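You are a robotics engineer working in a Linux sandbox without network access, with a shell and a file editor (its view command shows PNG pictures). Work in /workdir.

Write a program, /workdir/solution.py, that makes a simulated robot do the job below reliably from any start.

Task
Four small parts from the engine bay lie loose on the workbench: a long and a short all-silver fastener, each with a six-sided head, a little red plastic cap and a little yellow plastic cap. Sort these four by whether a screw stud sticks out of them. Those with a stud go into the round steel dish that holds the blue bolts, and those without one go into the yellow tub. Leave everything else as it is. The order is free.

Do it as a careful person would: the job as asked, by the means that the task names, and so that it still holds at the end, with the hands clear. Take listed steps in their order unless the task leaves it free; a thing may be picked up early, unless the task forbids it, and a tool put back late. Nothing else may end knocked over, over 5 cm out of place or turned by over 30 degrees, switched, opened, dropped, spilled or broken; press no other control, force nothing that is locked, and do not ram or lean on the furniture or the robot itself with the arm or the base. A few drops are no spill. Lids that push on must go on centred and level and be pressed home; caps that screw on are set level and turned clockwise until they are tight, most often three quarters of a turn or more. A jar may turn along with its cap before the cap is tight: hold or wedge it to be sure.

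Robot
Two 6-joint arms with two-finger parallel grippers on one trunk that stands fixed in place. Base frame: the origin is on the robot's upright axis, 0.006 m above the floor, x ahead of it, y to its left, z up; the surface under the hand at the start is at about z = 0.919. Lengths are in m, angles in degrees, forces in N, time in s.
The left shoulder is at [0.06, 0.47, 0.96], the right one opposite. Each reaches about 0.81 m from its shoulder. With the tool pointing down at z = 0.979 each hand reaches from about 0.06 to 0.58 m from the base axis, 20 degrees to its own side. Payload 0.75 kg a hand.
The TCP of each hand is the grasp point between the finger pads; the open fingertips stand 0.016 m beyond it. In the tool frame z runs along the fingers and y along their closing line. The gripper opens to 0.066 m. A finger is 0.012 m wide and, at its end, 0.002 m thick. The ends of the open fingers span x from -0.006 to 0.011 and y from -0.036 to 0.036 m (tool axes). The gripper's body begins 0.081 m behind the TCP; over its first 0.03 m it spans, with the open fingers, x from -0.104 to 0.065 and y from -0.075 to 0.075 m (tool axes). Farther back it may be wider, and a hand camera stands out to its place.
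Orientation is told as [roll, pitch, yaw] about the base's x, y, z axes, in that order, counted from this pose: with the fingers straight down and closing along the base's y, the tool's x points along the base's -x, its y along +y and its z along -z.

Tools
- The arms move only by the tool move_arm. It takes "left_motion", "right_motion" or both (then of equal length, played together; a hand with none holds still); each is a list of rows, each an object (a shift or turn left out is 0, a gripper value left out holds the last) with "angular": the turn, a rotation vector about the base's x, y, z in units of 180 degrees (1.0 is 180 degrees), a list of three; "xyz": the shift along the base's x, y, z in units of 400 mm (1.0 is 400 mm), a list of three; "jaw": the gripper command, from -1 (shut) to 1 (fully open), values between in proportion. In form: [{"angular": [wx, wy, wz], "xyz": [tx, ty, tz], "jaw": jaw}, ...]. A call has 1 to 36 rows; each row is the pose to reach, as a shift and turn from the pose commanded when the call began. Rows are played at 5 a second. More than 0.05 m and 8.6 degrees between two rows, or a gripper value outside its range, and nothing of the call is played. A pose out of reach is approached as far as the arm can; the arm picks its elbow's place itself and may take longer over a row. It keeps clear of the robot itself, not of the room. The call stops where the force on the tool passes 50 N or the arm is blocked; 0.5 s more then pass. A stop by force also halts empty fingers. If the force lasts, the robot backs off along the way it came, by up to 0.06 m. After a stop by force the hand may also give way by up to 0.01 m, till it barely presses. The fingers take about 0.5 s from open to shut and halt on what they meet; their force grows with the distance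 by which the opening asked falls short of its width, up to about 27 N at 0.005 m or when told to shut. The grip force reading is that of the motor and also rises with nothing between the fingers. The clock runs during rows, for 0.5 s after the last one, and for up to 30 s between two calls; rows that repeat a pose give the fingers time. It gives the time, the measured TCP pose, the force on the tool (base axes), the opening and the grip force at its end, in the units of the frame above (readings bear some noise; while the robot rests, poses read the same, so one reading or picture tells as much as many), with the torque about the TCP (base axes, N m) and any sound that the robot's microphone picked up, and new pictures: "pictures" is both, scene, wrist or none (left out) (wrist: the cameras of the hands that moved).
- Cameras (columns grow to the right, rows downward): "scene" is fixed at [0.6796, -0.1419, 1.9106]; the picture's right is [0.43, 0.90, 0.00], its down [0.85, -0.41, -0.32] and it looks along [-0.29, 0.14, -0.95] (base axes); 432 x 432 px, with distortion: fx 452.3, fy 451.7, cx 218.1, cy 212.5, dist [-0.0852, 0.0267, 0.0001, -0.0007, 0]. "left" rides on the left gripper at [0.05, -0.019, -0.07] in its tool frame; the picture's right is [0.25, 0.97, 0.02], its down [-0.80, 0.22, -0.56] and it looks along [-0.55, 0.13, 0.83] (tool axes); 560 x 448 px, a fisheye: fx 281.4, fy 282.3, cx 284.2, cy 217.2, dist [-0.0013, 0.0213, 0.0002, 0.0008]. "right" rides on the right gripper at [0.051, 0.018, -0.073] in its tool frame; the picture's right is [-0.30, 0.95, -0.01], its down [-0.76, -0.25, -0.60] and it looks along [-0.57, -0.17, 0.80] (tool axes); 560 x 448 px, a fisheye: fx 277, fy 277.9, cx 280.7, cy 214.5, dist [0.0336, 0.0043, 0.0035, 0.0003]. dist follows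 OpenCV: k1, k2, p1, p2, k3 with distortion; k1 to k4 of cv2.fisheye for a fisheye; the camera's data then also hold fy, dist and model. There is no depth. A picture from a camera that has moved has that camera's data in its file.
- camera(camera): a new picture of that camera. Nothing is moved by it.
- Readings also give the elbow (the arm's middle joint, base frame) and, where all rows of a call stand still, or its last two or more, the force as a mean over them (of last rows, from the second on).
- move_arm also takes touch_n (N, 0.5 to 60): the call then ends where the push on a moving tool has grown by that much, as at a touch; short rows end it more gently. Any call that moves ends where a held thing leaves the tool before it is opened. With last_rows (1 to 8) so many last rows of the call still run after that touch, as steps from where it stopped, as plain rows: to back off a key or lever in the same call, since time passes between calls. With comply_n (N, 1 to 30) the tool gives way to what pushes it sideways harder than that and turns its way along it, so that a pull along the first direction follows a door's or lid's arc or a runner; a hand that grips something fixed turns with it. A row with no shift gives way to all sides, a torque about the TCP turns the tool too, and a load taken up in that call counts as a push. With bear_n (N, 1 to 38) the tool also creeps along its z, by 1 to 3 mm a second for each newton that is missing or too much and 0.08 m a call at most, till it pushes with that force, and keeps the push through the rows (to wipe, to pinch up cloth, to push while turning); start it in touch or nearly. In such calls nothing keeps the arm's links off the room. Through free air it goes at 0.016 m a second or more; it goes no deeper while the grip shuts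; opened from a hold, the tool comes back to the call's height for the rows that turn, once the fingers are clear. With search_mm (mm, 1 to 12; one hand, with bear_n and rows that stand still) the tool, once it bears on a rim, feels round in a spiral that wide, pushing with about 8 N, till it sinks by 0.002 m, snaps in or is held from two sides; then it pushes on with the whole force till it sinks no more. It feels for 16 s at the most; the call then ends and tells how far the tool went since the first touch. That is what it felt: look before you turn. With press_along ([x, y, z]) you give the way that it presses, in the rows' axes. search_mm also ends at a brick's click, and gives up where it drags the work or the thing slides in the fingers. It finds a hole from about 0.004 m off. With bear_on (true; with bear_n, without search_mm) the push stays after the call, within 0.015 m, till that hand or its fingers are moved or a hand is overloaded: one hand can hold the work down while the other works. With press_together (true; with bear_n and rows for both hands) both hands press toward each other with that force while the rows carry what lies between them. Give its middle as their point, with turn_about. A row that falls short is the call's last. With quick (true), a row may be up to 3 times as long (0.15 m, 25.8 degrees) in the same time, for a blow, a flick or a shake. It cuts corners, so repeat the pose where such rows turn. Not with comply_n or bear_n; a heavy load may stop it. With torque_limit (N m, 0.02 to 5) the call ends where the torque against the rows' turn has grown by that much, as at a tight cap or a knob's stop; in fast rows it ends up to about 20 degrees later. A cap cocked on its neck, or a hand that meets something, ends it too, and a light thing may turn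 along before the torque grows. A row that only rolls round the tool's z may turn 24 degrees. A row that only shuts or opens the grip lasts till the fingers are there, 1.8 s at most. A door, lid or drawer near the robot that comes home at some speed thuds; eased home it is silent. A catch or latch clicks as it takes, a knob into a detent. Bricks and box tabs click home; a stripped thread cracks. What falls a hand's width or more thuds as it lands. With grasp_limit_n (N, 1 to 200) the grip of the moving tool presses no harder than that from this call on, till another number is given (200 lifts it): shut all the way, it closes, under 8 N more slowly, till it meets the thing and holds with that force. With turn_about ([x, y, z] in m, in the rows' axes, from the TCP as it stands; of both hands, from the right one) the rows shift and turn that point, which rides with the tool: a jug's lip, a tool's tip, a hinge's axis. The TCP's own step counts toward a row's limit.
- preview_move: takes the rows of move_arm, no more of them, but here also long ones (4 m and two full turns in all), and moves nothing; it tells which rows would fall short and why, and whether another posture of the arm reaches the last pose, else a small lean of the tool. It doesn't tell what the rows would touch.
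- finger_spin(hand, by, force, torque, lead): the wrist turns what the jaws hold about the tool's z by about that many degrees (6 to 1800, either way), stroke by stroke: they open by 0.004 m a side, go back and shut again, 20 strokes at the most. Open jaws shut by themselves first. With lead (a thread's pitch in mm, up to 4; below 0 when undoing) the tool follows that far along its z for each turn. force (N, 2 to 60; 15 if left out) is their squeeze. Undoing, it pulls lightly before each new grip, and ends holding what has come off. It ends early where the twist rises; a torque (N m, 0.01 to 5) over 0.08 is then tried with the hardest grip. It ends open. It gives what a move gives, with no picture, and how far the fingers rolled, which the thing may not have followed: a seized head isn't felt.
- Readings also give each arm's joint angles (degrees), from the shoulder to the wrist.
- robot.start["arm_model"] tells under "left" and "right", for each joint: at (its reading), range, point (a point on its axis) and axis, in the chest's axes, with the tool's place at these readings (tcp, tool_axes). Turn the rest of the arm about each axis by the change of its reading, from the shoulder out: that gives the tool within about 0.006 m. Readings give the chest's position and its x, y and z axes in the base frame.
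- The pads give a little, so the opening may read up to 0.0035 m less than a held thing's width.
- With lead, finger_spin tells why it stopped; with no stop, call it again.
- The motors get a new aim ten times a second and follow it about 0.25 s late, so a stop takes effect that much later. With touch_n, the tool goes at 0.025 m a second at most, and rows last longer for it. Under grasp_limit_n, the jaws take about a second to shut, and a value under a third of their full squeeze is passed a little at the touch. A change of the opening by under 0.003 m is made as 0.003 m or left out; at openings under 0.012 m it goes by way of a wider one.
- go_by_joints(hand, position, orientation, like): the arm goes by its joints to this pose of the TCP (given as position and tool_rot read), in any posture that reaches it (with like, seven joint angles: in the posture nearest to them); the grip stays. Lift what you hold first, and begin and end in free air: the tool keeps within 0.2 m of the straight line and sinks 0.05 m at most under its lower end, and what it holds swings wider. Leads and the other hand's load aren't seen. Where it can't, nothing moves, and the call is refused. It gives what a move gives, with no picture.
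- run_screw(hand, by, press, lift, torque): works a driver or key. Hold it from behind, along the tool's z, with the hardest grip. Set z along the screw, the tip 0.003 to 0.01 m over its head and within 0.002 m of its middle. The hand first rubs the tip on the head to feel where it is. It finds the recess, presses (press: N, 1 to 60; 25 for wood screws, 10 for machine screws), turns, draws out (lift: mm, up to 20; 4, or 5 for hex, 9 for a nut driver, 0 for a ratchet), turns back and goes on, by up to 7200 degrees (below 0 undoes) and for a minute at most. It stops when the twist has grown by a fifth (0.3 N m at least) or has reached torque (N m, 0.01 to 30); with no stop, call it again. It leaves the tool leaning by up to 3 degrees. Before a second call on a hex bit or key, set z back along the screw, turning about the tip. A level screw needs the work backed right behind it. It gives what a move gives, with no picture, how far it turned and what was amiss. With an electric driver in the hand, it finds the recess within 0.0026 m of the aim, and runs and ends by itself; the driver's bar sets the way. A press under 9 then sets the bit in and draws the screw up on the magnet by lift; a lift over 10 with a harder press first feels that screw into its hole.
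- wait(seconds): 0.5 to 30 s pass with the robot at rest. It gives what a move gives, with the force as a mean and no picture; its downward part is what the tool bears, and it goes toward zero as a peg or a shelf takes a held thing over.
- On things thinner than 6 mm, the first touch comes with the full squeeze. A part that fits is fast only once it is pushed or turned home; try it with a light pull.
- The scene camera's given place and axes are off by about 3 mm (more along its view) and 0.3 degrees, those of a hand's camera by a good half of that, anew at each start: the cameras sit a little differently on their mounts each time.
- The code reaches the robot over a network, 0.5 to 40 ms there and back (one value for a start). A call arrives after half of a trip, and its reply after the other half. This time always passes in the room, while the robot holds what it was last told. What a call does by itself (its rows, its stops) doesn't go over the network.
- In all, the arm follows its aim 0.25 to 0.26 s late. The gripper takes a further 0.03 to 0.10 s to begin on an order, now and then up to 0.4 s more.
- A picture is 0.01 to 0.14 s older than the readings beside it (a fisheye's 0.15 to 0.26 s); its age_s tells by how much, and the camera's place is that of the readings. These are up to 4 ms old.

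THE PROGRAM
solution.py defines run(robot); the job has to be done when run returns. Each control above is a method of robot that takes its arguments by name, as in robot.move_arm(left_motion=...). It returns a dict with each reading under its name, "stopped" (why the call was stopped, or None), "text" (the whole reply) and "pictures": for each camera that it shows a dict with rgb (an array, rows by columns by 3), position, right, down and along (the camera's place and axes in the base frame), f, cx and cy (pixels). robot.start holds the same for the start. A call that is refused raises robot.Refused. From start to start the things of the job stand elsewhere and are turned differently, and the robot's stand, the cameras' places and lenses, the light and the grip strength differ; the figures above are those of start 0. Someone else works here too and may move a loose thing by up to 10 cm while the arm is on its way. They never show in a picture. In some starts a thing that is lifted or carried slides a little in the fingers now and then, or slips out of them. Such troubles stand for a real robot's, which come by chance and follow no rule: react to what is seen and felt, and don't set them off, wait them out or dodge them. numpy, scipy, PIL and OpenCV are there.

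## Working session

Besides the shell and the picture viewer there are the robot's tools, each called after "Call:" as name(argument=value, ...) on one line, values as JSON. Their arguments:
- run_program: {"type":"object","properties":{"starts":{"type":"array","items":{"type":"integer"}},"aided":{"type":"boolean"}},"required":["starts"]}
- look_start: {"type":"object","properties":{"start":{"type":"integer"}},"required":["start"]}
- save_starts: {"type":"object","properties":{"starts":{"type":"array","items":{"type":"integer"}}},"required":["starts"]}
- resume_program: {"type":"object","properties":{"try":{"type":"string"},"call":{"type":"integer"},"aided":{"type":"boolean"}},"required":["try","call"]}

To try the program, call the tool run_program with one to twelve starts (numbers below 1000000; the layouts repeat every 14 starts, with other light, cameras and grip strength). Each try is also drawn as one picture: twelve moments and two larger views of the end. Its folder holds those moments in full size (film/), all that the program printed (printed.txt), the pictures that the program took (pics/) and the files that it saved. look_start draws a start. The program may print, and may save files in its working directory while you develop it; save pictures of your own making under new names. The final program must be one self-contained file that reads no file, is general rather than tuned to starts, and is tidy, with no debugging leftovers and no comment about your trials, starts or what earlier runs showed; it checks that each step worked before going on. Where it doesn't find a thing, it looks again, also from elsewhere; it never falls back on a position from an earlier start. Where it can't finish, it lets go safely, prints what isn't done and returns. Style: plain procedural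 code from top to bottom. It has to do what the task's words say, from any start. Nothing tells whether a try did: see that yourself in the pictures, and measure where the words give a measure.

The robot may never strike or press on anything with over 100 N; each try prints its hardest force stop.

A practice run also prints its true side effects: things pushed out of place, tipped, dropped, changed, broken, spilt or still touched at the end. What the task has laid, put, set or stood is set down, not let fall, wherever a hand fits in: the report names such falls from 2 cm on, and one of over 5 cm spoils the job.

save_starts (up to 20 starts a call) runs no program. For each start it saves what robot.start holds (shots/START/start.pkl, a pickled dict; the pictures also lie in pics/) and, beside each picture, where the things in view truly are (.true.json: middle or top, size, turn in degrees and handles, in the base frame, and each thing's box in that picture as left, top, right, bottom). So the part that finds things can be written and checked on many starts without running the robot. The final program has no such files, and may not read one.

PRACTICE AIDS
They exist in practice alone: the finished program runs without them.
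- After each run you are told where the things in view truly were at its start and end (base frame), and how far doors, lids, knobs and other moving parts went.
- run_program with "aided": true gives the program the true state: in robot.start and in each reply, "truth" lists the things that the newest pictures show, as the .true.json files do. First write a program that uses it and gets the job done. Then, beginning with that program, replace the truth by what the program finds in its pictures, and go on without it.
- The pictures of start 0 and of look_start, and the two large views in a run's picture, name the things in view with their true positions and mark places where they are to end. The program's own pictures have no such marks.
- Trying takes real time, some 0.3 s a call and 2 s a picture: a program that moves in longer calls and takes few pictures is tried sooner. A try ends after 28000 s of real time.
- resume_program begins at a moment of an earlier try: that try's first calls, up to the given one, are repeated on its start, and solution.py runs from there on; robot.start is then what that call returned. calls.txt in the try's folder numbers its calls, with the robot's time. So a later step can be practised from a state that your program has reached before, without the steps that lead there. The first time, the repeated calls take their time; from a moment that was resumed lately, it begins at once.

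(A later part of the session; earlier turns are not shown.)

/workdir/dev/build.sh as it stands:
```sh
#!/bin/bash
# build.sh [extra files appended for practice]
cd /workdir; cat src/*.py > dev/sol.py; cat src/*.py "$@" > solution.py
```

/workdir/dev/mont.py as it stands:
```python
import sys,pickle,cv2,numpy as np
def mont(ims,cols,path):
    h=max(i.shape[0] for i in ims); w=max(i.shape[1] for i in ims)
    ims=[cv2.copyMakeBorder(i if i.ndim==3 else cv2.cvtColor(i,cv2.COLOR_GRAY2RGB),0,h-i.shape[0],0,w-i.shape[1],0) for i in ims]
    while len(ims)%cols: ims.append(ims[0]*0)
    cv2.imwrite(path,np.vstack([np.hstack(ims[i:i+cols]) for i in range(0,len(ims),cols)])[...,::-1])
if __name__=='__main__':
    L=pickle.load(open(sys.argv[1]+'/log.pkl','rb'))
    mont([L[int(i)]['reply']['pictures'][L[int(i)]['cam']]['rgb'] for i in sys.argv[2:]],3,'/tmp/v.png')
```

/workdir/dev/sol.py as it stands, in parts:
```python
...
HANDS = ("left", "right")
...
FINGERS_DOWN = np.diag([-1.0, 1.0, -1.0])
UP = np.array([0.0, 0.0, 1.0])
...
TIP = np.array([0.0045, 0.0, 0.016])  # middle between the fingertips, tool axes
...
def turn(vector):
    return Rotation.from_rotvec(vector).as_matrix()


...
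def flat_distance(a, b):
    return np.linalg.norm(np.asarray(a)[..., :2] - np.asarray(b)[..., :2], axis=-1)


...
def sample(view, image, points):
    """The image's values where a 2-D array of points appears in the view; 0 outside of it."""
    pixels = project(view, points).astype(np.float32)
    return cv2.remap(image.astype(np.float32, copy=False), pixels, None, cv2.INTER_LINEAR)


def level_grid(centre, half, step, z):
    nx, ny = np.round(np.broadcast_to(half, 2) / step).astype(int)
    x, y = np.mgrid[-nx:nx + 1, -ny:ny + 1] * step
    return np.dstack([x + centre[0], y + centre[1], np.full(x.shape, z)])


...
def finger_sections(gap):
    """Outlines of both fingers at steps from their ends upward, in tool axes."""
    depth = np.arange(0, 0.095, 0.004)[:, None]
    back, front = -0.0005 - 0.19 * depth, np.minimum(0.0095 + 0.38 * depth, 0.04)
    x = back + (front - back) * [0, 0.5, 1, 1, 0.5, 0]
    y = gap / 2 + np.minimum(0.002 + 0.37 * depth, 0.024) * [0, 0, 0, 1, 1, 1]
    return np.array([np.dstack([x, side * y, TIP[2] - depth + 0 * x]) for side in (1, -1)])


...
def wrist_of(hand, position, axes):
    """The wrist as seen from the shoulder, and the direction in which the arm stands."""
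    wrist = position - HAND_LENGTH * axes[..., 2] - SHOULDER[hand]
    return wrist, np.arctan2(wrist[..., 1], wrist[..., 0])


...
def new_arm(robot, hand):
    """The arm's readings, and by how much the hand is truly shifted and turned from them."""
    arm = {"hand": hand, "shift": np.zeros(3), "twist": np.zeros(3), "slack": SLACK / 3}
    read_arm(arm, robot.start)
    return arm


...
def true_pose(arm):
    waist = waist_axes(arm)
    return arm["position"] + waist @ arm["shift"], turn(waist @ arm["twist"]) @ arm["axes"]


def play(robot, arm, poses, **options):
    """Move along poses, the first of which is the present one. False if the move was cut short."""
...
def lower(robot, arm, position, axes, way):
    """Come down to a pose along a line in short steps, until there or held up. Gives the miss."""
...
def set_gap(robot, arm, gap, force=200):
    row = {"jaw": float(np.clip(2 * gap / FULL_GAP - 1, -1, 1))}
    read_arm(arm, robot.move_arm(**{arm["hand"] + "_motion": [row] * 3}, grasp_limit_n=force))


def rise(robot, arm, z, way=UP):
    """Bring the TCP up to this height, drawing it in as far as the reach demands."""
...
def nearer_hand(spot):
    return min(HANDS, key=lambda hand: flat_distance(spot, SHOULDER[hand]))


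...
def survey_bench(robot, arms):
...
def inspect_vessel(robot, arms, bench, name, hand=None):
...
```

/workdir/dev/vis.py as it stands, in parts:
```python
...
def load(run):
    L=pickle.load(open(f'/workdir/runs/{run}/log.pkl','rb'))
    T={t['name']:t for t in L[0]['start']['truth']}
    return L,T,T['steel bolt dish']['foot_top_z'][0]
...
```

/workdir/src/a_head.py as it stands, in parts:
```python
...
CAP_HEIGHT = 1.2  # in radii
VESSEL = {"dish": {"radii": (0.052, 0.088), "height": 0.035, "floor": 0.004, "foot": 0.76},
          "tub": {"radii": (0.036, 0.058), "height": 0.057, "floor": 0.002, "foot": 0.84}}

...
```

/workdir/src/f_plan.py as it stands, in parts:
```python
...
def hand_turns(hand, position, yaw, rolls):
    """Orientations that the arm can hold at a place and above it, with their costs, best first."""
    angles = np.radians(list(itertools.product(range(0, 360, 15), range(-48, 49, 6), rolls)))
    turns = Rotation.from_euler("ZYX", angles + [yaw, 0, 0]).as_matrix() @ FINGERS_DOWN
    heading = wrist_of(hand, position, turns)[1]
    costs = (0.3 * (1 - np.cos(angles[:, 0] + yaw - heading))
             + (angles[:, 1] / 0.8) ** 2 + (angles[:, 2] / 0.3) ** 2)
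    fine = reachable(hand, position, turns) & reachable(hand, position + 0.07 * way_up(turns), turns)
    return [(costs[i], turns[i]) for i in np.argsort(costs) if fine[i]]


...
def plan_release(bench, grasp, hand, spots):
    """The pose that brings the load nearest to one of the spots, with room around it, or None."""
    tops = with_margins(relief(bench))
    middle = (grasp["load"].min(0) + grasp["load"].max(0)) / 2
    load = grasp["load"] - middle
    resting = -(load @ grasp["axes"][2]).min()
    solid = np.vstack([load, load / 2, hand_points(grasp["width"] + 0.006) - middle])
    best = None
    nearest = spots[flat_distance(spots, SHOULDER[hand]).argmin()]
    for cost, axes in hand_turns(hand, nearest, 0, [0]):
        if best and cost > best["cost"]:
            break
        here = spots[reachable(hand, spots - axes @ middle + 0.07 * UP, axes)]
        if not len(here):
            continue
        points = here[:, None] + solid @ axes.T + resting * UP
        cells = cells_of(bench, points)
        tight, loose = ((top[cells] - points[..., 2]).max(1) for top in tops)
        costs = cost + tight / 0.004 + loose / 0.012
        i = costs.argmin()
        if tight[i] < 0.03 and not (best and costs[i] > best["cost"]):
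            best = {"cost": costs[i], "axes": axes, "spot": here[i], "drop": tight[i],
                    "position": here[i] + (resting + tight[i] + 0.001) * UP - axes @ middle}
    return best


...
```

```bash
cd /workdir && sed -i 's/"floor": 0.004/"floor": 0.005/; s/"floor": 0.002/"floor": 0.005/' src/a_head.py && sed -i 's/resting + tight\[i\] + 0.001/resting + tight[i] + 0.002/; s/position + 0.07 \* way_up/position + 0.08 * way_up/' src/f_plan.py && sed -i 's/+ 0.07 \* way/+ 0.08 * way/' src/h_job.py && dev/build.sh dev/trace.py; ls runs/005_start0; cat runs/005_start0/printed.txt | head -3
```

```text
calls.txt
film
film.png
pics
printed.txt
solution.py
trace.txt
views.pkl
cap 2
bolt 2
calls 168 looks 22 clock 212.1 picks ++++
```

Call:
run_program(starts=[1,2,3,4,5,7,8], aided=true)

```text
start 1: the program ran to its end; ended at 194 s after 142 calls; force stops 0; side effects: none; picture: runs/006_start1/film.png
truly, at the start (base frame, m): long flange bolt middle [0.447, -0.103, 0.818], turned 17.0 degrees; steel bolt dish middle [0.351, 0.053, 0.827], turned 66.0 degrees; flange bolt middle [0.493, -0.042, 0.816], turned 173.0 degrees; red blanking cap middle [0.365, -0.147, 0.819], turned -142.0 degrees; yellow bolt tub middle [0.491, -0.189, 0.838], turned 59.0 degrees; yellow blanking cap middle [0.366, -0.103, 0.818], turned 41.0 degrees; blue wing bolt middle [0.324, 0.063, 0.822], turned 66.0 degrees; blue wing bolt middle [0.341, 0.052, 0.822], turned 66.0 degrees; blue wing bolt middle [0.36, 0.048, 0.822], turned 66.0 degrees; blue wing bolt middle [0.376, 0.037, 0.822], turned 66.0 degrees; relay tester key middle [0.593, 0.129, 0.84], slid to -0.0 (shut 0.0, open 0.001); brake fluid test pen middle [0.59, -0.032, 0.821], turned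 -89.0 degrees; relay tester middle [0.623, 0.13, 0.83], turned -87.0 degrees; red charger clamp middle [0.527, -0.378, 0.82], turned -86.0 degrees; brass hose union middle [0.648, -0.058, 0.823], turned -94.0 degrees
truly, at the end (base frame, m): long flange bolt middle [0.334, 0.022, 0.822], turned 143.0 degrees; steel bolt dish middle [0.351, 0.052, 0.827], turned 66.0 degrees; flange bolt middle [0.356, 0.078, 0.82], turned -119.0 degrees; red blanking cap middle [0.502, -0.21, 0.823], turned 114.0 degrees; yellow bolt tub middle [0.491, -0.189, 0.838], turned 60.0 degrees; yellow blanking cap middle [0.488, -0.183, 0.822], turned 86.0 degrees; bench vice jaw middle [0.249, -0.819, 0.878], slid to 0.0 (shut 0.0, open 0.075); red charger clamp middle [0.527, -0.378, 0.82], turned -86.0 degrees; bench vice screw bar middle [0.179, -0.815, 0.855], turned to 0.0 degrees (shut 0.0, open 200.0)
truly, parts that move: relay tester key slides from 0 (shut) to 1 (open) mm: -0 at the start, -0 to -0 on the way, -0 at the end; fuse tester key slides from 0 (shut) to 1 (open) mm: -0 at the start, -0 to -0 on the way, -0 at the end; charger dial turns from -60 (shut) to 60 (open) degrees: -60 at the start, -60 to -60 on the way, -60 at the end; test pen key slides from 0 (shut) to 1 (open) mm: -0 at the start, -0 to -0 on the way, -0 at the end; bench vice jaw slides from 0 (shut) to 75 (open) mm: 0 at the start, 0 to 0 on the way, 0 at the end; bench vice screw bar turns from 0 (shut) to 200 (open) degrees: 0 at the start, 0 to 0 on the way, 0 at the end
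cap 2
bolt 2
calls 142 looks 18 clock 194.3 picks ++++

start 2: the program ran to its end; ended at 397 s after 238 calls; force stops 0; side effects: none; picture: runs/006_start2/film.png
truly, at the start (base frame, m): long flange bolt middle [0.281, 0.065, 0.915], turned 63.0 degrees; steel bolt dish middle [0.334, 0.314, 0.927], turned 99.0 degrees; flange bolt middle [0.449, 0.025, 0.914], turned -33.0 degrees; red blanking cap middle [0.377, -0.039, 0.917], turned 89.0 degrees; yellow bolt tub middle [0.469, -0.264, 0.939], turned 85.0 degrees; yellow blanking cap middle [0.381, 0.13, 0.915], turned 63.0 degrees; blue wing bolt middle [0.302, 0.308, 0.92], turned 99.0 degrees; blue wing bolt middle [0.324, 0.308, 0.92], turned 99.0 degrees; blue wing bolt middle [0.345, 0.314, 0.92], turned 99.0 degrees; blue wing bolt middle [0.367, 0.314, 0.92], turned 99.0 degrees; brake fluid test pen middle [0.582, 0.071, 0.918], turned -132.0 degrees; relay tester key middle [0.652, 0.226, 0.94], slid to -0.0 (shut 0.0, open 0.002); black charger clamp middle [0.637, -0.073, 0.917], turned -127.0 degrees; fuse tester key middle [0.618, 0.401, 0.94], slid to -0.0 (shut 0.0, open 0.002)
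truly, at the end (base frame, m): long flange bolt middle [0.281, 0.065, 0.915], turned 63.0 degrees; steel bolt dish middle [0.334, 0.314, 0.927], turned 99.0 degrees; flange bolt middle [0.328, 0.348, 0.918], turned -70.0 degrees; red blanking cap middle [0.486, -0.254, 0.921], turned 61.0 degrees; yellow bolt tub middle [0.48, -0.256, 0.939], turned 80.0 degrees; yellow blanking cap middle [0.461, -0.268, 0.92], turned 29.0 degrees; blue wing bolt middle [0.302, 0.308, 0.92], turned 99.0 degrees; blue wing bolt middle [0.324, 0.308, 0.92], turned 99.0 degrees; blue wing bolt middle [0.345, 0.314, 0.92], turned 99.0 degrees; blue wing bolt middle [0.367, 0.314, 0.92], turned 99.0 degrees; bench vice screw bar middle [0.289, -0.839, 0.957], turned to 0.0 degrees (shut 0.0, open 200.0); bench vice jaw middle [0.367, -0.837, 0.982], slid to 0.0 (shut 0.0, open 0.084)
truly, parts that move: relay tester key slides from 0 (shut) to 2 (open) mm: -0 at the start, -0 to -0 on the way, -0 at the end; fuse tester key slides from 0 (shut) to 2 (open) mm: -0 at the start, -0 to -0 on the way, -0 at the end; bench vice screw bar turns from 0 (shut) to 200 (open) degrees: 0 at the start, 0 to 0 on the way, 0 at the end; bench vice jaw slides from 0 (shut) to 84 (open) mm: 0 at the start, 0 to 0 on the way, 0 at the end; charger dial turns from -60 (shut) to 60 (open) degrees: -60 at the start, -60 to -60 on the way, -60 at the end; test pen key slides from 0 (shut) to 2 (open) mm: -0 at the start, -0 to -0 on the way, -0 at the end
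cap 2
bolt 1
calls 238 looks 45 clock 397.5 picks +++

start 3: the program ran to its end; ended at 209 s after 162 calls; force stops 0; side effects: none; picture: runs/006_start3/film.png
truly, at the start (base frame, m): long flange bolt middle [0.355, 0.077, 0.839], turned -96.0 degrees; steel bolt dish middle [0.332, 0.237, 0.849], turned 105.0 degrees; flange bolt middle [0.457, -0.028, 0.838], turned -67.0 degrees; red blanking cap middle [0.396, -0.088, 0.841], turned -144.0 degrees; yellow bolt tub middle [0.406, -0.194, 0.862], turned 38.0 degrees; yellow blanking cap middle [0.473, 0.082, 0.84], turned -88.0 degrees; blue wing bolt middle [0.299, 0.227, 0.843], turned 105.0 degrees; blue wing bolt middle [0.323, 0.228, 0.843], turned 105.0 degrees; blue wing bolt middle [0.344, 0.239, 0.843], turned 105.0 degrees; blue wing bolt middle [0.367, 0.24, 0.843], turned 105.0 degrees; relay tester key middle [0.637, 0.219, 0.862], slid to -0.0 (shut 0.0, open 0.001); brake fluid test pen middle [0.603, 0.02, 0.843], turned -111.0 degrees; fuse tester key middle [0.608, 0.358, 0.862], slid to -0.0 (shut 0.0, open 0.001); relay tester middle [0.665, 0.234, 0.852], turned -61.0 degrees
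truly, at the end (base frame, m): long flange bolt middle [0.337, 0.266, 0.843], turned -115.0 degrees; steel bolt dish middle [0.329, 0.239, 0.849], turned 107.0 degrees; flange bolt middle [0.319, 0.268, 0.842], turned -57.0 degrees; red blanking cap middle [0.393, -0.199, 0.845], turned -174.0 degrees; yellow bolt tub middle [0.413, -0.195, 0.862], turned 34.0 degrees; yellow blanking cap middle [0.422, -0.19, 0.844], turned -104.0 degrees; blue wing bolt middle [0.296, 0.228, 0.843], turned 106.0 degrees; blue wing bolt middle [0.343, 0.24, 0.843], turned 102.0 degrees; blue wing bolt middle [0.32, 0.23, 0.843], turned 106.0 degrees; blue wing bolt middle [0.364, 0.243, 0.843], turned 106.0 degrees; new blue fifteen amp fuse middle [0.556, 0.454, 0.848], turned -103.0 degrees; fifteen amp spare fuse holder middle [0.556, 0.454, 0.839], turned -103.0 degrees; new air filter middle [0.544, 0.623, 0.862], turned -73.0 degrees; bench vice jaw middle [0.349, -0.808, 0.901], slid to 0.0 (shut 0.0, open 0.078); bench vice screw bar middle [0.277, -0.813, 0.878], turned to 0.0 degrees (shut 0.0, open 200.0); fuse tester key middle [0.608, 0.358, 0.862], slid to -0.0 (shut 0.0, open 0.001)
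truly, parts that move: relay tester key slides from 0 (shut) to 1 (open) mm: -0 at the start, -0 to -0 on the way, -0 at the end; fuse tester key slides from 0 (shut) to 1 (open) mm: -0 at the start, -0 to -0 on the way, -0 at the end; bench vice jaw slides from 0 (shut) to 78 (open) mm: 0 at the start, 0 to 0 on the way, 0 at the end; bench vice screw bar turns from 0 (shut) to 200 (open) degrees: 0 at the start, 0 to 0 on the way, 0 at the end; left workbench drawer slides from 0 (shut) to 551 (open) mm: 0 at the start, 0 to 0 on the way, 0 at the end; middle workbench drawer slides from 0 (shut) to 551 (open) mm: 0 at the start, 0 to 0 on the way, 0 at the end; test pen key slides from 0 (shut) to 1 (open) mm: -0 at the start, -0 to -0 on the way, -0 at the end
cap 2
bolt 2
calls 162 looks 20 clock 208.8 picks ++++

start 4: the program ran to its end; ended at 230 s after 187 calls; force stops 0; side effects: bolt tub tipped; bolt tub was pushed out of place; picture: runs/006_start4/film.png
truly, at the start (base frame, m): long flange bolt middle [0.4, 0.052, 0.94], turned 178.0 degrees; steel bolt dish middle [0.536, 0.09, 0.951], turned 119.0 degrees; flange bolt middle [0.519, -0.1, 0.938], turned 138.0 degrees; red blanking cap middle [0.396, -0.259, 0.942], turned 172.0 degrees; yellow bolt tub middle [0.489, -0.263, 0.961], turned -23.0 degrees; yellow blanking cap middle [0.611, -0.049, 0.941], turned 55.0 degrees; blue wing bolt middle [0.504, 0.07, 0.945], turned 119.0 degrees; blue wing bolt middle [0.528, 0.079, 0.945], turned 119.0 degrees; blue wing bolt middle [0.548, 0.095, 0.945], turned 119.0 degrees
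truly, at the end (base frame, m): long flange bolt middle [0.511, 0.122, 0.945], turned 177.0 degrees; steel bolt dish middle [0.536, 0.09, 0.951], turned 119.0 degrees; flange bolt middle [0.549, 0.055, 0.95], turned -105.0 degrees; red blanking cap middle [0.439, -0.276, 0.944], turned 109.0 degrees; yellow bolt tub middle [0.561, -0.257, 0.977], turned -56.0 degrees; yellow blanking cap middle [0.499, -0.26, 0.941], turned 52.0 degrees
truly, parts that move: relay tester key slides from 0 (shut) to 2 (open) mm: -0 at the start, -0 to -0 on the way, -0 at the end; fuse tester key slides from 0 (shut) to 2 (open) mm: -0 at the start, -0 to -0 on the way, -0 at the end; middle workbench drawer slides from 0 (shut) to 607 (open) mm: 0 at the start, 0 to 0 on the way, 0 at the end; test pen key slides from 0 (shut) to 2 (open) mm: -0 at the start, -0 to -0 on the way, -0 at the end
cap 2
bolt 2
calls 187 looks 25 clock 230.1 picks ++++

start 5: the program ran to its end; ended at 518 s after 331 calls; force stops 0; side effects: bolt tub was pushed out of place; bolt tub is still touched; picture: runs/006_start5/film.png
truly, at the start (base frame, m): long flange bolt middle [0.509, -0.042, 0.922], turned 59.0 degrees; steel bolt dish middle [0.527, 0.133, 0.933], turned 119.0 degrees; flange bolt middle [0.644, -0.184, 0.92], turned 8.0 degrees; red blanking cap middle [0.338, -0.191, 0.923], turned 165.0 degrees; yellow bolt tub middle [0.542, -0.248, 0.943], turned 170.0 degrees; yellow blanking cap middle [0.375, -0.093, 0.922], turned 41.0 degrees; brake fluid test pen middle [0.635, -0.07, 0.925], turned -55.0 degrees; new blue fifteen amp fuse middle [0.647, 0.345, 0.931], turned -76.0 degrees; blue wing bolt middle [0.495, 0.114, 0.926], turned 119.0 degrees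; fifteen amp spare fuse holder middle [0.647, 0.345, 0.921], turned -76.0 degrees; new air filter middle [0.686, 0.535, 0.946], turned 92.0 degrees
truly, at the end (base frame, m): long flange bolt middle [0.509, -0.042, 0.922], turned 59.0 degrees; steel bolt dish middle [0.527, 0.133, 0.933], turned 119.0 degrees; flange bolt middle [0.644, -0.184, 0.92], turned 8.0 degrees; red blanking cap middle [0.338, -0.191, 0.923], turned 165.0 degrees; yellow bolt tub middle [0.229, -0.467, 1.166], turned 170.0 degrees; yellow blanking cap middle [0.202, -0.47, 1.152], turned -15.0 degrees
truly, parts that move: fuse tester key slides from 0 (shut) to 2 (open) mm: -0 at the start, -0 to -0 on the way, -0 at the end; relay tester key slides from 0 (shut) to 2 (open) mm: -0 at the start, -0 to -0 on the way, -0 at the end; test pen key slides from 0 (shut) to 2 (open) mm: -0 at the start, -0 to -0 on the way, -0 at the end; middle workbench drawer slides from 0 (shut) to 602 (open) mm: 0 at the start, 0 to 0 on the way, 0 at the end; bath start key slides from 0 (shut) to 2 (open) mm: -0 at the start, -0 to -0 on the way, -0 at the end; charger dial turns from -60 (shut) to 60 (open) degrees: -60 at the start, -60 to -60 on the way, -60 at the end
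cap 1
bolt 0
calls 331 looks 80 clock 517.6 picks +---------

start 7: the program ran to its end; ended at 193 s after 148 calls; force stops 0; side effects: none; picture: runs/006_start7/film.png
truly, at the start (base frame, m): long flange bolt middle [0.461, -0.079, 0.821], turned -27.0 degrees; steel bolt dish middle [0.37, 0.09, 0.83], turned 172.0 degrees; flange bolt middle [0.347, -0.055, 0.819], turned 4.0 degrees; red blanking cap middle [0.278, -0.082, 0.822], turned 64.0 degrees; yellow bolt tub middle [0.421, -0.145, 0.841], turned 23.0 degrees; yellow blanking cap middle [0.523, -0.014, 0.821], turned 101.0 degrees; blue wing bolt middle [0.379, 0.121, 0.825], turned 172.0 degrees; blue wing bolt middle [0.373, 0.1, 0.825], turned 172.0 degrees; blue wing bolt middle [0.374, 0.079, 0.825], turned 172.0 degrees; blue wing bolt middle [0.367, 0.058, 0.825], turned 172.0 degrees; relay tester key middle [0.529, 0.191, 0.844], slid to -0.0 (shut 0.0, open 0.001); brake fluid test pen middle [0.534, 0.058, 0.824], turned -134.0 degrees; relay tester middle [0.559, 0.191, 0.833], turned -90.0 degrees; test pen key middle [0.575, 0.1, 0.834], slid to -0.0 (shut 0.0, open 0.001); fuse tester key middle [0.6, 0.297, 0.844], slid to -0.0 (shut 0.0, open 0.001); brass hose union middle [0.633, 0.002, 0.827], turned -102.0 degrees
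truly, at the end (base frame, m): long flange bolt middle [0.401, 0.078, 0.825], turned -120.0 degrees; steel bolt dish middle [0.369, 0.09, 0.83], turned 172.0 degrees; flange bolt middle [0.334, 0.1, 0.823], turned 90.0 degrees; red blanking cap middle [0.423, -0.142, 0.826], turned 48.0 degrees; yellow bolt tub middle [0.421, -0.145, 0.841], turned 23.0 degrees; yellow blanking cap middle [0.404, -0.155, 0.825], turned 91.0 degrees; bench vice jaw middle [0.204, -0.789, 0.882], slid to 0.0 (shut 0.0, open 0.076); bench vice screw bar middle [0.132, -0.786, 0.859], turned to 0.0 degrees (shut 0.0, open 200.0); car battery middle [0.585, -0.575, 0.92], turned -142.0 degrees; red charger clamp middle [0.562, -0.345, 0.823], turned -67.0 degrees; blue wing bolt middle [0.379, 0.121, 0.825], turned 172.0 degrees; new blue fifteen amp fuse middle [0.597, 0.395, 0.829], turned -92.0 degrees; right workbench drawer middle [0.479, -0.538, 0.696], slid to 0.0 (shut 0.0, open 0.539); fifteen amp spare fuse holder middle [0.597, 0.395, 0.821], turned -92.0 degrees
truly, parts that move: relay tester key slides from 0 (shut) to 1 (open) mm: -0 at the start, -0 to -0 on the way, -0 at the end; test pen key slides from 0 (shut) to 1 (open) mm: -0 at the start, -0 to -0 on the way, -0 at the end; fuse tester key slides from 0 (shut) to 1 (open) mm: -0 at the start, -0 to -0 on the way, -0 at the end; bench vice jaw slides from 0 (shut) to 76 (open) mm: 0 at the start, 0 to 0 on the way, 0 at the end; bench vice screw bar turns from 0 (shut) to 200 (open) degrees: 0 at the start, 0 to 0 on the way, 0 at the end; right workbench drawer slides from 0 (shut) to 539 (open) mm: 0 at the start, 0 to 0 on the way, 0 at the end
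cap 2
bolt 2
calls 148 looks 19 clock 193.5 picks ++++

start 8: the program ran to its end; ended at 218 s after 199 calls; force stops 0; side effects: none; picture: runs/006_start8/film.png
truly, at the start (base frame, m): long flange bolt middle [0.465, -0.117, 0.937], turned 15.0 degrees; steel bolt dish middle [0.552, 0.048, 0.947], turned -141.0 degrees; flange bolt middle [0.704, -0.199, 0.935], turned 21.0 degrees; red blanking cap middle [0.474, -0.272, 0.938], turned -23.0 degrees; yellow bolt tub middle [0.609, -0.437, 0.957], turned -69.0 degrees; yellow blanking cap middle [0.553, -0.259, 0.937], turned 110.0 degrees; new air filter middle [0.685, 0.46, 0.962], turned -85.0 degrees
truly, at the end (base frame, m): long flange bolt middle [0.539, 0.032, 0.941], turned 39.0 degrees; steel bolt dish middle [0.552, 0.048, 0.947], turned -141.0 degrees; flange bolt middle [0.535, 0.042, 0.939], turned 24.0 degrees; red blanking cap middle [0.586, -0.435, 0.945], turned -89.0 degrees; yellow bolt tub middle [0.61, -0.437, 0.957], turned -70.0 degrees; yellow blanking cap middle [0.629, -0.438, 0.941], turned 75.0 degrees
truly, parts that move: relay tester key slides from 0 (shut) to 2 (open) mm: -0 at the start, -0 to -0 on the way, -0 at the end; fuse tester key slides from 0 (shut) to 2 (open) mm: -0 at the start, -0 to -0 on the way, -0 at the end; middle workbench drawer slides from 0 (shut) to 610 (open) mm: 0 at the start, 0 to 0 on the way, 0 at the end; charger dial turns from -60 (shut) to 60 (open) degrees: -60 at the start, -60 to -60 on the way, -60 at the end; test pen key slides from 0 (shut) to 2 (open) mm: -0 at the start, -0 to -0 on the way, -0 at the end
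cap 2
bolt 2
calls 199 looks 33 clock 218.4 picks ++++
```

```bash
cd /workdir && for n in 4 5; do echo == $n; awk '/PICK True/{c++} c>=1' runs/006_start$n/trace.txt | cut -c1-170 | awk '/PUT/{print; exit} {print}'; done; grep -h "vessel ('tub" runs/006_start[45]/trace.txt | head -5
cat > dev/show.py <<'E'
import sys,pickle,cv2,numpy as np; sys.path.insert(0,'/workdir/dev')
from mont import mont
ims=[]
for a in sys.argv[1:]:
    if ':' in a: run,a=a.split(':'); L=pickle.load(open(f'/workdir/runs/{run}/views.pkl','rb'))
    im=np.ascontiguousarray(L[int(a)]['view']['rgb'].astype(np.uint8)); cv2.putText(im,f'{run} {a}',(5,440 if len(im)>440 else 20),0,0.6,(255,0,255),2); ims.append(cv2.resize(im,None,fx=0.8,fy=0.8,interpolation=cv2.INTER_AREA))
mont(ims,3,'/tmp/v.png')
E
```

```text
== 4
[  50.7 #31] PICK True
[  50.7 #31]   release right cost 1.47 [ 30. -12.   0.] spot [ 498.5 -262.6  940.1] drop 4.2 0.7s
[  53.7 #32]     move right [ 504.9 -258.9 1035.1] [ 30. -12.   0.] miss [ 1.7  2.2 22. ] [ 0.7 -0.5 -1.1] slack 1 gap 0.0226
[  54.5 #33]     move right [ 504.9 -258.9 1035.1] [ 30. -12.   0.] miss [-2.2 -2.2  0.7] [-0.   0.8 -0.2] slack 0 gap 0.0226
[  55.5 #35]   TRUTH moved yellow blanking cap [0.611, -0.049, 0.941] -> [0.499, -0.268, 1.021] tilt 31
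[  55.5 #35] look 6 right at [ 506.  -267.1   98.6] q 0.80 shift [ 1.6 -1.6  3.9] twist [-3.  -0.4 -1.6] gap 0.0226
[  56.4 #36]     move right [ 504.9 -258.9 1015.7] [ 30. -12.   0.] miss [ 0.6 -2.9  0. ] [-0.2 -0.1 -0.1] slack 0 gap 0.0226
[  57.2 #37]     move right [ 504.9 -258.9  997.7] [ 30. -12.   0.] miss [-0.4 -0.2 10.7] [ 0.3 -1.3  0.1] slack 0 gap 0.0226
[  57.9 #38]     move right [ 504.9 -258.9  990.4] [ 30. -12.   0.] miss [-1.8  0.7 12.1] [ 0.7 -1.4 -0. ] slack 0 gap 0.0226
[  58.8 #39]     move right [ 504.9 -258.9  984.5] [ 30. -12.   0.] miss [-1.6  1.5 -3.9] [0.  0.4 0.1] slack 4 gap 0.0226
[  59.5 #40]     move right [ 504.9 -258.9  972.1] [ 30. -12.   0.] miss [-0.4  0.2  1. ] [0.1 0.1 0.3] slack 3 gap 0.0226
[  60.2 #41]     move right [ 504.9 -258.9  968.3] [ 30. -12.   0.] miss [ 0.  -0.6  0.1] [ 0.1 -0.   0. ] slack 3 gap 0.0226
[  61.0 #42]     move right [ 504.9 -258.9  967.6] [ 30. -12.   0.] miss [ 0.  -0.7 -0.7] [-0.   0.1 -0.2] slack 3 gap 0.0226
[  61.0 #42] lower miss [ 0.  -0.7 -0.7]
[  62.3 #43]   gap asked 30.6 got 30.700000000000003
[  63.6 #44]     move right [ 505.1 -259.9 1035.1] [ 30. -12.  -0.] miss [1.1 0.1 3.8] [-0.6  1.5  0.1] slack 19 gap 0.0307
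[  65.0 #45]   gap asked 66.0 got 65.69999999999999
[  66.0 #47]   TRUTH moved yellow bolt tub [0.551, -0.241, 0.961] -> [0.542, -0.247, 0.977] tilt 83
[  66.0 #47]   TRUTH moved yellow blanking cap [0.499, -0.268, 1.021] -> [0.499, -0.26, 0.941] tilt 0
[  66.0 #47] look 7 right at [ 506.3 -259.5  104. ] q 0.83 shift [ 1.8 -1.4  3.6] twist [-3.1 -0.3 -1.8] gap 0.0657
[  66.0 #47]   vessel ('tub', array([ 491.2, -265.3]), np.float64(46.3), np.float64(54.7))
[  66.0 #47]   seen []
[  66.0 #47] PUT (True, array([ 0.5, -0.3,  0.9]))
== 5
[  96.5 #54] PICK True
[  96.5 #54]   release right cost 0.67 [ 0. -6.  0.] spot [ 551.7 -247.7  922.1] drop 1.1 0.3s
[  99.4 #55]     move right [ 554.7 -247.7 1017.1] [ 0. -6.  0.] miss [ 0.  -1.2 14.4] [-0.1 -0.4  0.6] slack 9 gap 0.0234
[ 100.1 #56]     move right [ 554.7 -247.7 1017.1] [ 0. -6.  0.] miss [ 1.1 -0.6  3.6] [-0.  -0.3 -0.2] slack 5 gap 0.0234
[ 101.2 #58]   TRUTH moved yellow blanking cap [0.375, -0.093, 0.922] -> [0.55, -0.249, 1.005] tilt 7
[ 101.2 #58] look 12 right at [ 553.9 -250.7  101.6] q 0.90 shift [-0.2 -0.3  3.5] twist [ 1.  -1.2 -2.1] gap 0.0234
[ 102.1 #59]     move right [ 554.7 -247.7 1000.8] [ 0. -6.  0.] miss [ 0.2 -2.2 -2. ] [-0.1 -0.1 -0.3] slack 7 gap 0.0234
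[ 102.8 #60]     move right [ 554.7 -247.7  980.8] [ 0. -6.  0.] miss [ 0.8 -0.3  5.4] [ 0.1 -0.1 -0.1] slack 2 gap 0.0234
[ 103.6 #61]     move right [ 554.7 -247.7  968.2] [ 0. -6.  0.] miss [0.3 1.1 0.2] [ 0.1 -0.1  0.1] slack 1 gap 0.0234
[ 104.3 #62]     move right [ 554.7 -247.7  955.5] [ 0. -6.  0.] miss [-1.3  0.8 -1.1] [-0.1  0.2  0.1] slack 3 gap 0.0234
[ 105.1 #63]     move right [ 554.7 -247.7  948.5] [ 0. -6.  0.] miss [-0.4  1.3  1.9] [-0.1  0.   0.2] slack 1 gap 0.0234
[ 105.8 #64]     move right [ 554.7 -247.7  946.6] [ 0. -6.  0.] miss [-1.6 -0.6 -5.8] [-0.5  0.2 -0.1] slack 7 gap 0.0234
[ 105.8 #64] lower miss [-1.6 -0.6 -5.8]
[ 107.8 #65]   gap asked 31.4 got 28.400000000000002
[ 109.1 #66]     move right [ 553.3 -248.5 1017.1] [-0. -6. -0.] miss [-0.2  0.2 16. ] [ 0.5 -0.1  0. ] slack 7 gap 0.0284
[ 109.9 #67]     move right [ 553.3 -248.5 1017.1] [-0. -6. -0.] miss [ 1.7 -0.2 -1. ] [-0.   0.2  0.1] slack 8 gap 0.0284
[ 115.8 #68]   gap asked 66.0 got 28.400000000000002
[ 117.6 #69]     move right [ 538.4 -250.1 1032.1] [25. -3. -0.] miss [1.  1.8 7. ] [-0.4  0.4  0.1] slack 16 gap 0.0284
[ 118.6 #71]   TRUTH moved yellow bolt tub [0.542, -0.248, 0.943] -> [0.535, -0.248, 1.043] tilt 3
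[ 118.6 #71]   TRUTH moved yellow blanking cap [0.55, -0.249, 1.005] -> [0.537, -0.248, 1.025] tilt 3
[ 118.6 #71] look 13 right at [ 539.9 -247.8  122.9] q 0.84 shift [ 0.6 -0.4  3.6] twist [ 1.1 -1.1 -2.1] gap 0.0284
[ 118.6 #71]   vessel ('tub', array([ 543.8, -248.2]), np.float64(45.4), np.float64(53.2))
[ 118.6 #71]   seen []
[ 118.6 #71] PUT (True, array([ 0.6, -0.2,  0.9]))
[  28.4 #11]   vessel ('tub', array([ 490.5, -266.6]), np.float64(47.4), np.float64(53.9))
[  66.0 #47]   vessel ('tub', array([ 491.2, -265.3]), np.float64(46.3), np.float64(54.7))
[ 136.2 #105]   vessel ('tub', array([ 492.2, -264.7]), np.float64(46.0), np.float64(58.3))
[  26.6 #11]   vessel ('tub', array([ 543.7, -247.7]), np.float64(45.8), np.float64(55.7))
[ 118.6 #71]   vessel ('tub', array([ 543.8, -248.2]), np.float64(45.4), np.float64(53.2))
```

```bash
cd /workdir && grep -n "TRUTH moved yellow bolt tub" runs/006_start4/trace.txt | head -1; grep -n -B4 -m1 "TRUTH moved yellow bolt tub" runs/006_start4/trace.txt | cut -c1-150; cat > /tmp/exp.py <<'E'

def run(robot):
    arms = {hand: new_arm(robot, hand) for hand in HANDS}
    bench = survey_bench(robot, arms)
    inspect_vessel(robot, arms, bench, "tub")
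    v=bench["vessels"]["tub"]; hand=nearer_hand(v["centre"]); arm=arms[hand]
    T=lambda: np.array(_ST['truth']['yellow bolt tub']['centre'])
    off=v["centre"]-T()[:2]
    axes=turn(wrist_of(hand,np.r_[v["centre"],1],FINGERS_DOWN)[1]*UP)@FINGERS_DOWN
    print('R',round(v['radius']*1000,1),'h',round(v['height']*1000,1),_ST['truth']['yellow bolt tub']['size'])
    def rel(tag):
        robot.camera(camera=hand); p,R=true_pose(arm)
        c=(np.r_[T()[:2]+off,bench['z']+v['height']]-p)@R
        print(tag,'gap',round(arm['gap']*1000,1),'rim centre',(c*1000).round(1))
    set_gap(robot,arm,0.01)
    for tip in (0.04,0.03,0.02,0.012):
        lower(robot,arm,np.r_[T()[:2]+off,bench['z']+tip+0.016]-0.005*axes[:,0],axes,UP)
        set_gap(robot,arm,0.066); rel('wedge'); set_gap(robot,arm,0.013)
    for a in (0,180,90,45,135):
        d=axes@[np.cos(np.radians(a)),np.sin(np.radians(a)),0]
        base=np.r_[T()[:2]+off,bench['z']+0.015+0.016]-0.005*axes[:,0]
        for s in (0,0.012,0.022,0.032 if a!=90 else 0.024):
            p,R=true_pose(arm); q=base+s*d
            play(robot,arm,[(p+(q-p)*k/3,R) for k in range(4)])
        rel(f'push {a}')
    rise(robot,arm,bench['z']+0.12)
E
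dev/build.sh /tmp/exp.py dev/trace.py
```

```text
14:[  31.8 #14]   TRUTH moved yellow bolt tub [0.489, -0.263, 0.961] -> [0.551, -0.241, 0.961] tilt 0
10-[  28.4 #11] look 2 right at [ 489.  -266.8  134.8] q 0.82 shift [ 2.6 -1.2  4. ] twist [-3.5 -0.5 -2.3] gap 0.066
11-[  28.4 #11]   vessel ('tub', array([ 490.5, -266.6]), np.float64(47.4), np.float64(53.9))
12-[  28.4 #11]   seen []
13-[  30.8 #12]     move right [ 487.6 -108.9 1050.1] [ 40. -14.   0.] miss [ 1.2 -0.5 13.6] [-1.3 -0.1  0.8] slack 9 gap 0.066
14:[  31.8 #14]   TRUTH moved yellow bolt tub [0.489, -0.263, 0.961] -> [0.551, -0.241, 0.961] tilt 0
```

Call:
run_program(starts=[0,5], aided=true)

```text
start 0: the program ran to its end; ended at 81 s after 60 calls; force stops 0; side effects: none; picture: runs/007_start0/film.png
truly, at the start (base frame, m): long flange bolt middle [0.37, 0.033, 0.926], turned 169.0 degrees; steel bolt dish middle [0.532, -0.192, 0.938], turned 70.0 degrees; flange bolt middle [0.426, -0.174, 0.924], turned -126.0 degrees; red blanking cap middle [0.508, -0.072, 0.927], turned 155.0 degrees; yellow bolt tub middle [0.449, 0.266, 0.948], turned -120.0 degrees; yellow blanking cap middle [0.401, 0.107, 0.926], turned 99.0 degrees; blue wing bolt middle [0.497, -0.181, 0.931], turned 70.0 degrees; blue wing bolt middle [0.519, -0.193, 0.931], turned 70.0 degrees; blue wing bolt middle [0.543, -0.198, 0.931], turned 70.0 degrees; blue wing bolt middle [0.564, -0.21, 0.931], turned 70.0 degrees; relay tester key middle [0.629, 0.224, 0.951], slid to -0.0 (shut 0.0, open 0.002); brake fluid test pen middle [0.619, 0.029, 0.93], turned -89.0 degrees
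truly, at the end (base frame, m): long flange bolt middle [0.37, 0.033, 0.926], turned 169.0 degrees; steel bolt dish middle [0.532, -0.192, 0.938], turned 70.0 degrees; flange bolt middle [0.426, -0.174, 0.924], turned -126.0 degrees; red blanking cap middle [0.508, -0.072, 0.927], turned 155.0 degrees; yellow bolt tub middle [0.484, 0.298, 0.948], turned -108.0 degrees; yellow blanking cap middle [0.401, 0.107, 0.926], turned 99.0 degrees; relay tester key middle [0.629, 0.224, 0.951], slid to -0.0 (shut 0.0, open 0.002); fuse tester key middle [0.645, 0.351, 0.951], slid to -0.0 (shut 0.0, open 0.002); relay tester middle [0.663, 0.217, 0.94], turned -101.0 degrees; fuse tester middle [0.68, 0.352, 0.94], turned -89.0 degrees; fifteen amp spare fuse holder middle [0.628, 0.446, 0.925], turned -89.0 degrees; brake fluid test pen middle [0.619, 0.029, 0.93], turned -89.0 degrees; brass hose union middle [0.701, 0.034, 0.932], turned -107.0 degrees; breather valve middle [0.763, 0.065, 0.932], turned -43.0 degrees; new air filter middle [0.65, 0.625, 0.951], turned -82.0 degrees; blue rag middle [0.855, 0.35, 0.921], its own corners [[0.801, 0.416, 0.919], [0.8, 0.287, 0.919], [0.909, 0.288, 0.919], [0.906, 0.416, 0.922]], 93% lying open
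truly, parts that move: relay tester key slides from 0 (shut) to 2 (open) mm: -0 at the start, -0 to -0 on the way, -0 at the end; fuse tester key slides from 0 (shut) to 2 (open) mm: -0 at the start, -0 to -0 on the way, -0 at the end; test pen key slides from 0 (shut) to 2 (open) mm: -0 at the start, -0 to -0 on the way, -0 at the end
R 49.8 h 57.8 [0.101, 0.098, 0.059]
wedge gap 65.8 rim centre [ 4.5  0.4 -5.3]
wedge gap 59.5 rim centre [  5.5   0.7 -12.2]
wedge gap 47.8 rim centre [  3.9   1.2 -23.4]
wedge gap 39.0 rim centre [  4.3  -0.1 -31.4]
push 0 gap 13.2 rim centre [-19.8   0.9 -25.9]
push 180 gap 13.2 rim centre [ 22.6   1.5 -26.3]
push 90 gap 13.2 rim centre [  4.9 -15.  -22.9]
push 45 gap 13.2 rim centre [-10.7  -9.7 -27.2]
push 135 gap 13.2 rim centre [ 16.2  -8.9 -26.1]
calls 60 looks 2 clock 80.9 picks

start 5: the program ran to its end; ended at 87 s after 61 calls; force stops 0; side effects: bolt tub was pushed out of place; picture: runs/007_start5/film.png
truly, at the start (base frame, m): long flange bolt middle [0.509, -0.042, 0.922], turned 59.0 degrees; steel bolt dish middle [0.527, 0.133, 0.933], turned 119.0 degrees; flange bolt middle [0.644, -0.184, 0.92], turned 8.0 degrees; red blanking cap middle [0.338, -0.191, 0.923], turned 165.0 degrees; yellow bolt tub middle [0.542, -0.248, 0.943], turned 170.0 degrees; yellow blanking cap middle [0.375, -0.093, 0.922], turned 41.0 degrees; brake fluid test pen middle [0.635, -0.07, 0.925], turned -55.0 degrees; new blue fifteen amp fuse middle [0.647, 0.345, 0.931], turned -76.0 degrees; blue wing bolt middle [0.495, 0.114, 0.926], turned 119.0 degrees; fifteen amp spare fuse holder middle [0.647, 0.345, 0.921], turned -76.0 degrees; new air filter middle [0.686, 0.535, 0.946], turned 92.0 degrees
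truly, at the end (base frame, m): long flange bolt middle [0.509, -0.042, 0.922], turned 59.0 degrees; steel bolt dish middle [0.527, 0.133, 0.933], turned 119.0 degrees; flange bolt middle [0.644, -0.184, 0.92], turned 8.0 degrees; red blanking cap middle [0.338, -0.191, 0.923], turned 165.0 degrees; yellow bolt tub middle [0.553, -0.198, 0.943], turned 175.0 degrees; yellow blanking cap middle [0.375, -0.093, 0.922], turned 41.0 degrees; brake fluid test pen middle [0.635, -0.07, 0.925], turned -55.0 degrees; black charger clamp middle [0.752, -0.297, 0.924], turned -72.0 degrees; brass hose union middle [0.746, -0.114, 0.927], turned -90.0 degrees; black charger lead middle [0.819, -0.21, 0.919]; blue wing bolt middle [0.495, 0.114, 0.926], turned 119.0 degrees; blue wing bolt middle [0.519, 0.122, 0.926], turned 119.0 degrees; blue wing bolt middle [0.539, 0.138, 0.926], turned 119.0 degrees; blue wing bolt middle [0.562, 0.146, 0.926], turned 119.0 degrees; relay tester key middle [0.685, 0.11, 0.947], slid to -0.0 (shut 0.0, open 0.002); red charger clamp middle [0.691, -0.538, 0.924], turned -68.0 degrees
truly, parts that move: middle workbench drawer slides from 0 (shut) to 602 (open) mm: 0 at the start, 0 to 0 on the way, 0 at the end; bath start key slides from 0 (shut) to 2 (open) mm: -0 at the start, -0 to -0 on the way, -0 at the end; test pen key slides from 0 (shut) to 2 (open) mm: -0 at the start, -0 to -0 on the way, -0 at the end; relay tester key slides from 0 (shut) to 2 (open) mm: -0 at the start, -0 to -0 on the way, -0 at the end
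R 45.7 h 55.6 [0.093, 0.091, 0.058]
wedge gap 59.8 rim centre [ 4.4  0.5 -2.1]
wedge gap 49.0 rim centre [  1.9   0.6 -12.6]
wedge gap 40.0 rim centre [  0.7   0.1 -21. ]
wedge gap 32.4 rim centre [ -0.2   1.4 -28.2]
push 0 gap 12.6 rim centre [-14.7   0.1 -25.5]
push 180 gap 12.2 rim centre [ 15.2   1.  -24.9]
push 90 gap 12.6 rim centre [  1.7 -12.3 -20.5]
push 45 gap 12.6 rim centre [ -5.2 -10.  -24.2]
push 135 gap 12.6 rim centre [  9.   -4.8 -26.2]
calls 61 looks 2 clock 86.9 picks
```

```bash
cd /workdir && python3 - <<'E'
p='src/d_shapes.py'; s=open(p).read()
i=s.index('    back, front = -0.0005'); j=s.index('    return np.array([np.dstack([x, side')
s=s[:i]+'''    x = TIP[0] + 0.005 * np.array([-1, 0, 1, 1, 0, -1]) + depth * [-0.19, 0, 0.38, 0.2, 0, -0.3]
    y = gap / 2 + np.minimum(0.002 + 0.49 * depth, 0.04) * [0, 0, 0, 1, 1, 1]
'''+s[j:]
open(p,'w').write(s)
E
dev/build.sh dev/trace.py; cat > /tmp/a.py <<'E'
import sys,pickle,cv2,numpy as np; sys.path.insert(0,'/workdir/dev')
from sol import *
from mont import mont
ims=[]
for run in ('005_start0','006_start1','006_start2','006_start3','006_start7','006_start8'):
    L=pickle.load(open(f'/workdir/runs/{run}/views.pkl','rb')); row=[]
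    for l in L:
        if l['by'].startswith('inspect') or l['by'].endswith('/put'):
            v=dict(l['view'],rgb=l['view']['rgb'].astype(np.float32)); p,R=true_pose(l['arm']); aim=p-R[:,2]*(p[2]-l['z'])/R[2,2]*l['by'].startswith('inspect')
            V=min(l['vessels'].values(),key=lambda x:flat_distance(x['centre'],aim))
            g=level_grid(V['centre'],1.25*V['radius'],1.25*V['radius']/70,l['z']+0.012)
            rgb=v['rgb'].copy(); rgb[v['fingers']]*=[0.6,1.5,0.6]
            row.append((V['name'],sample(v,rgb,g).clip(0,255).astype(np.uint8)))
    row=[r[1] for r in sorted(row,key=lambda r:r[0])][:10]; ims+=row+[row[0]*0]*(10-len(row))
mont(ims,10,'/tmp/v.png')
E
python3 /tmp/a.py
```

```text
(no output)
```

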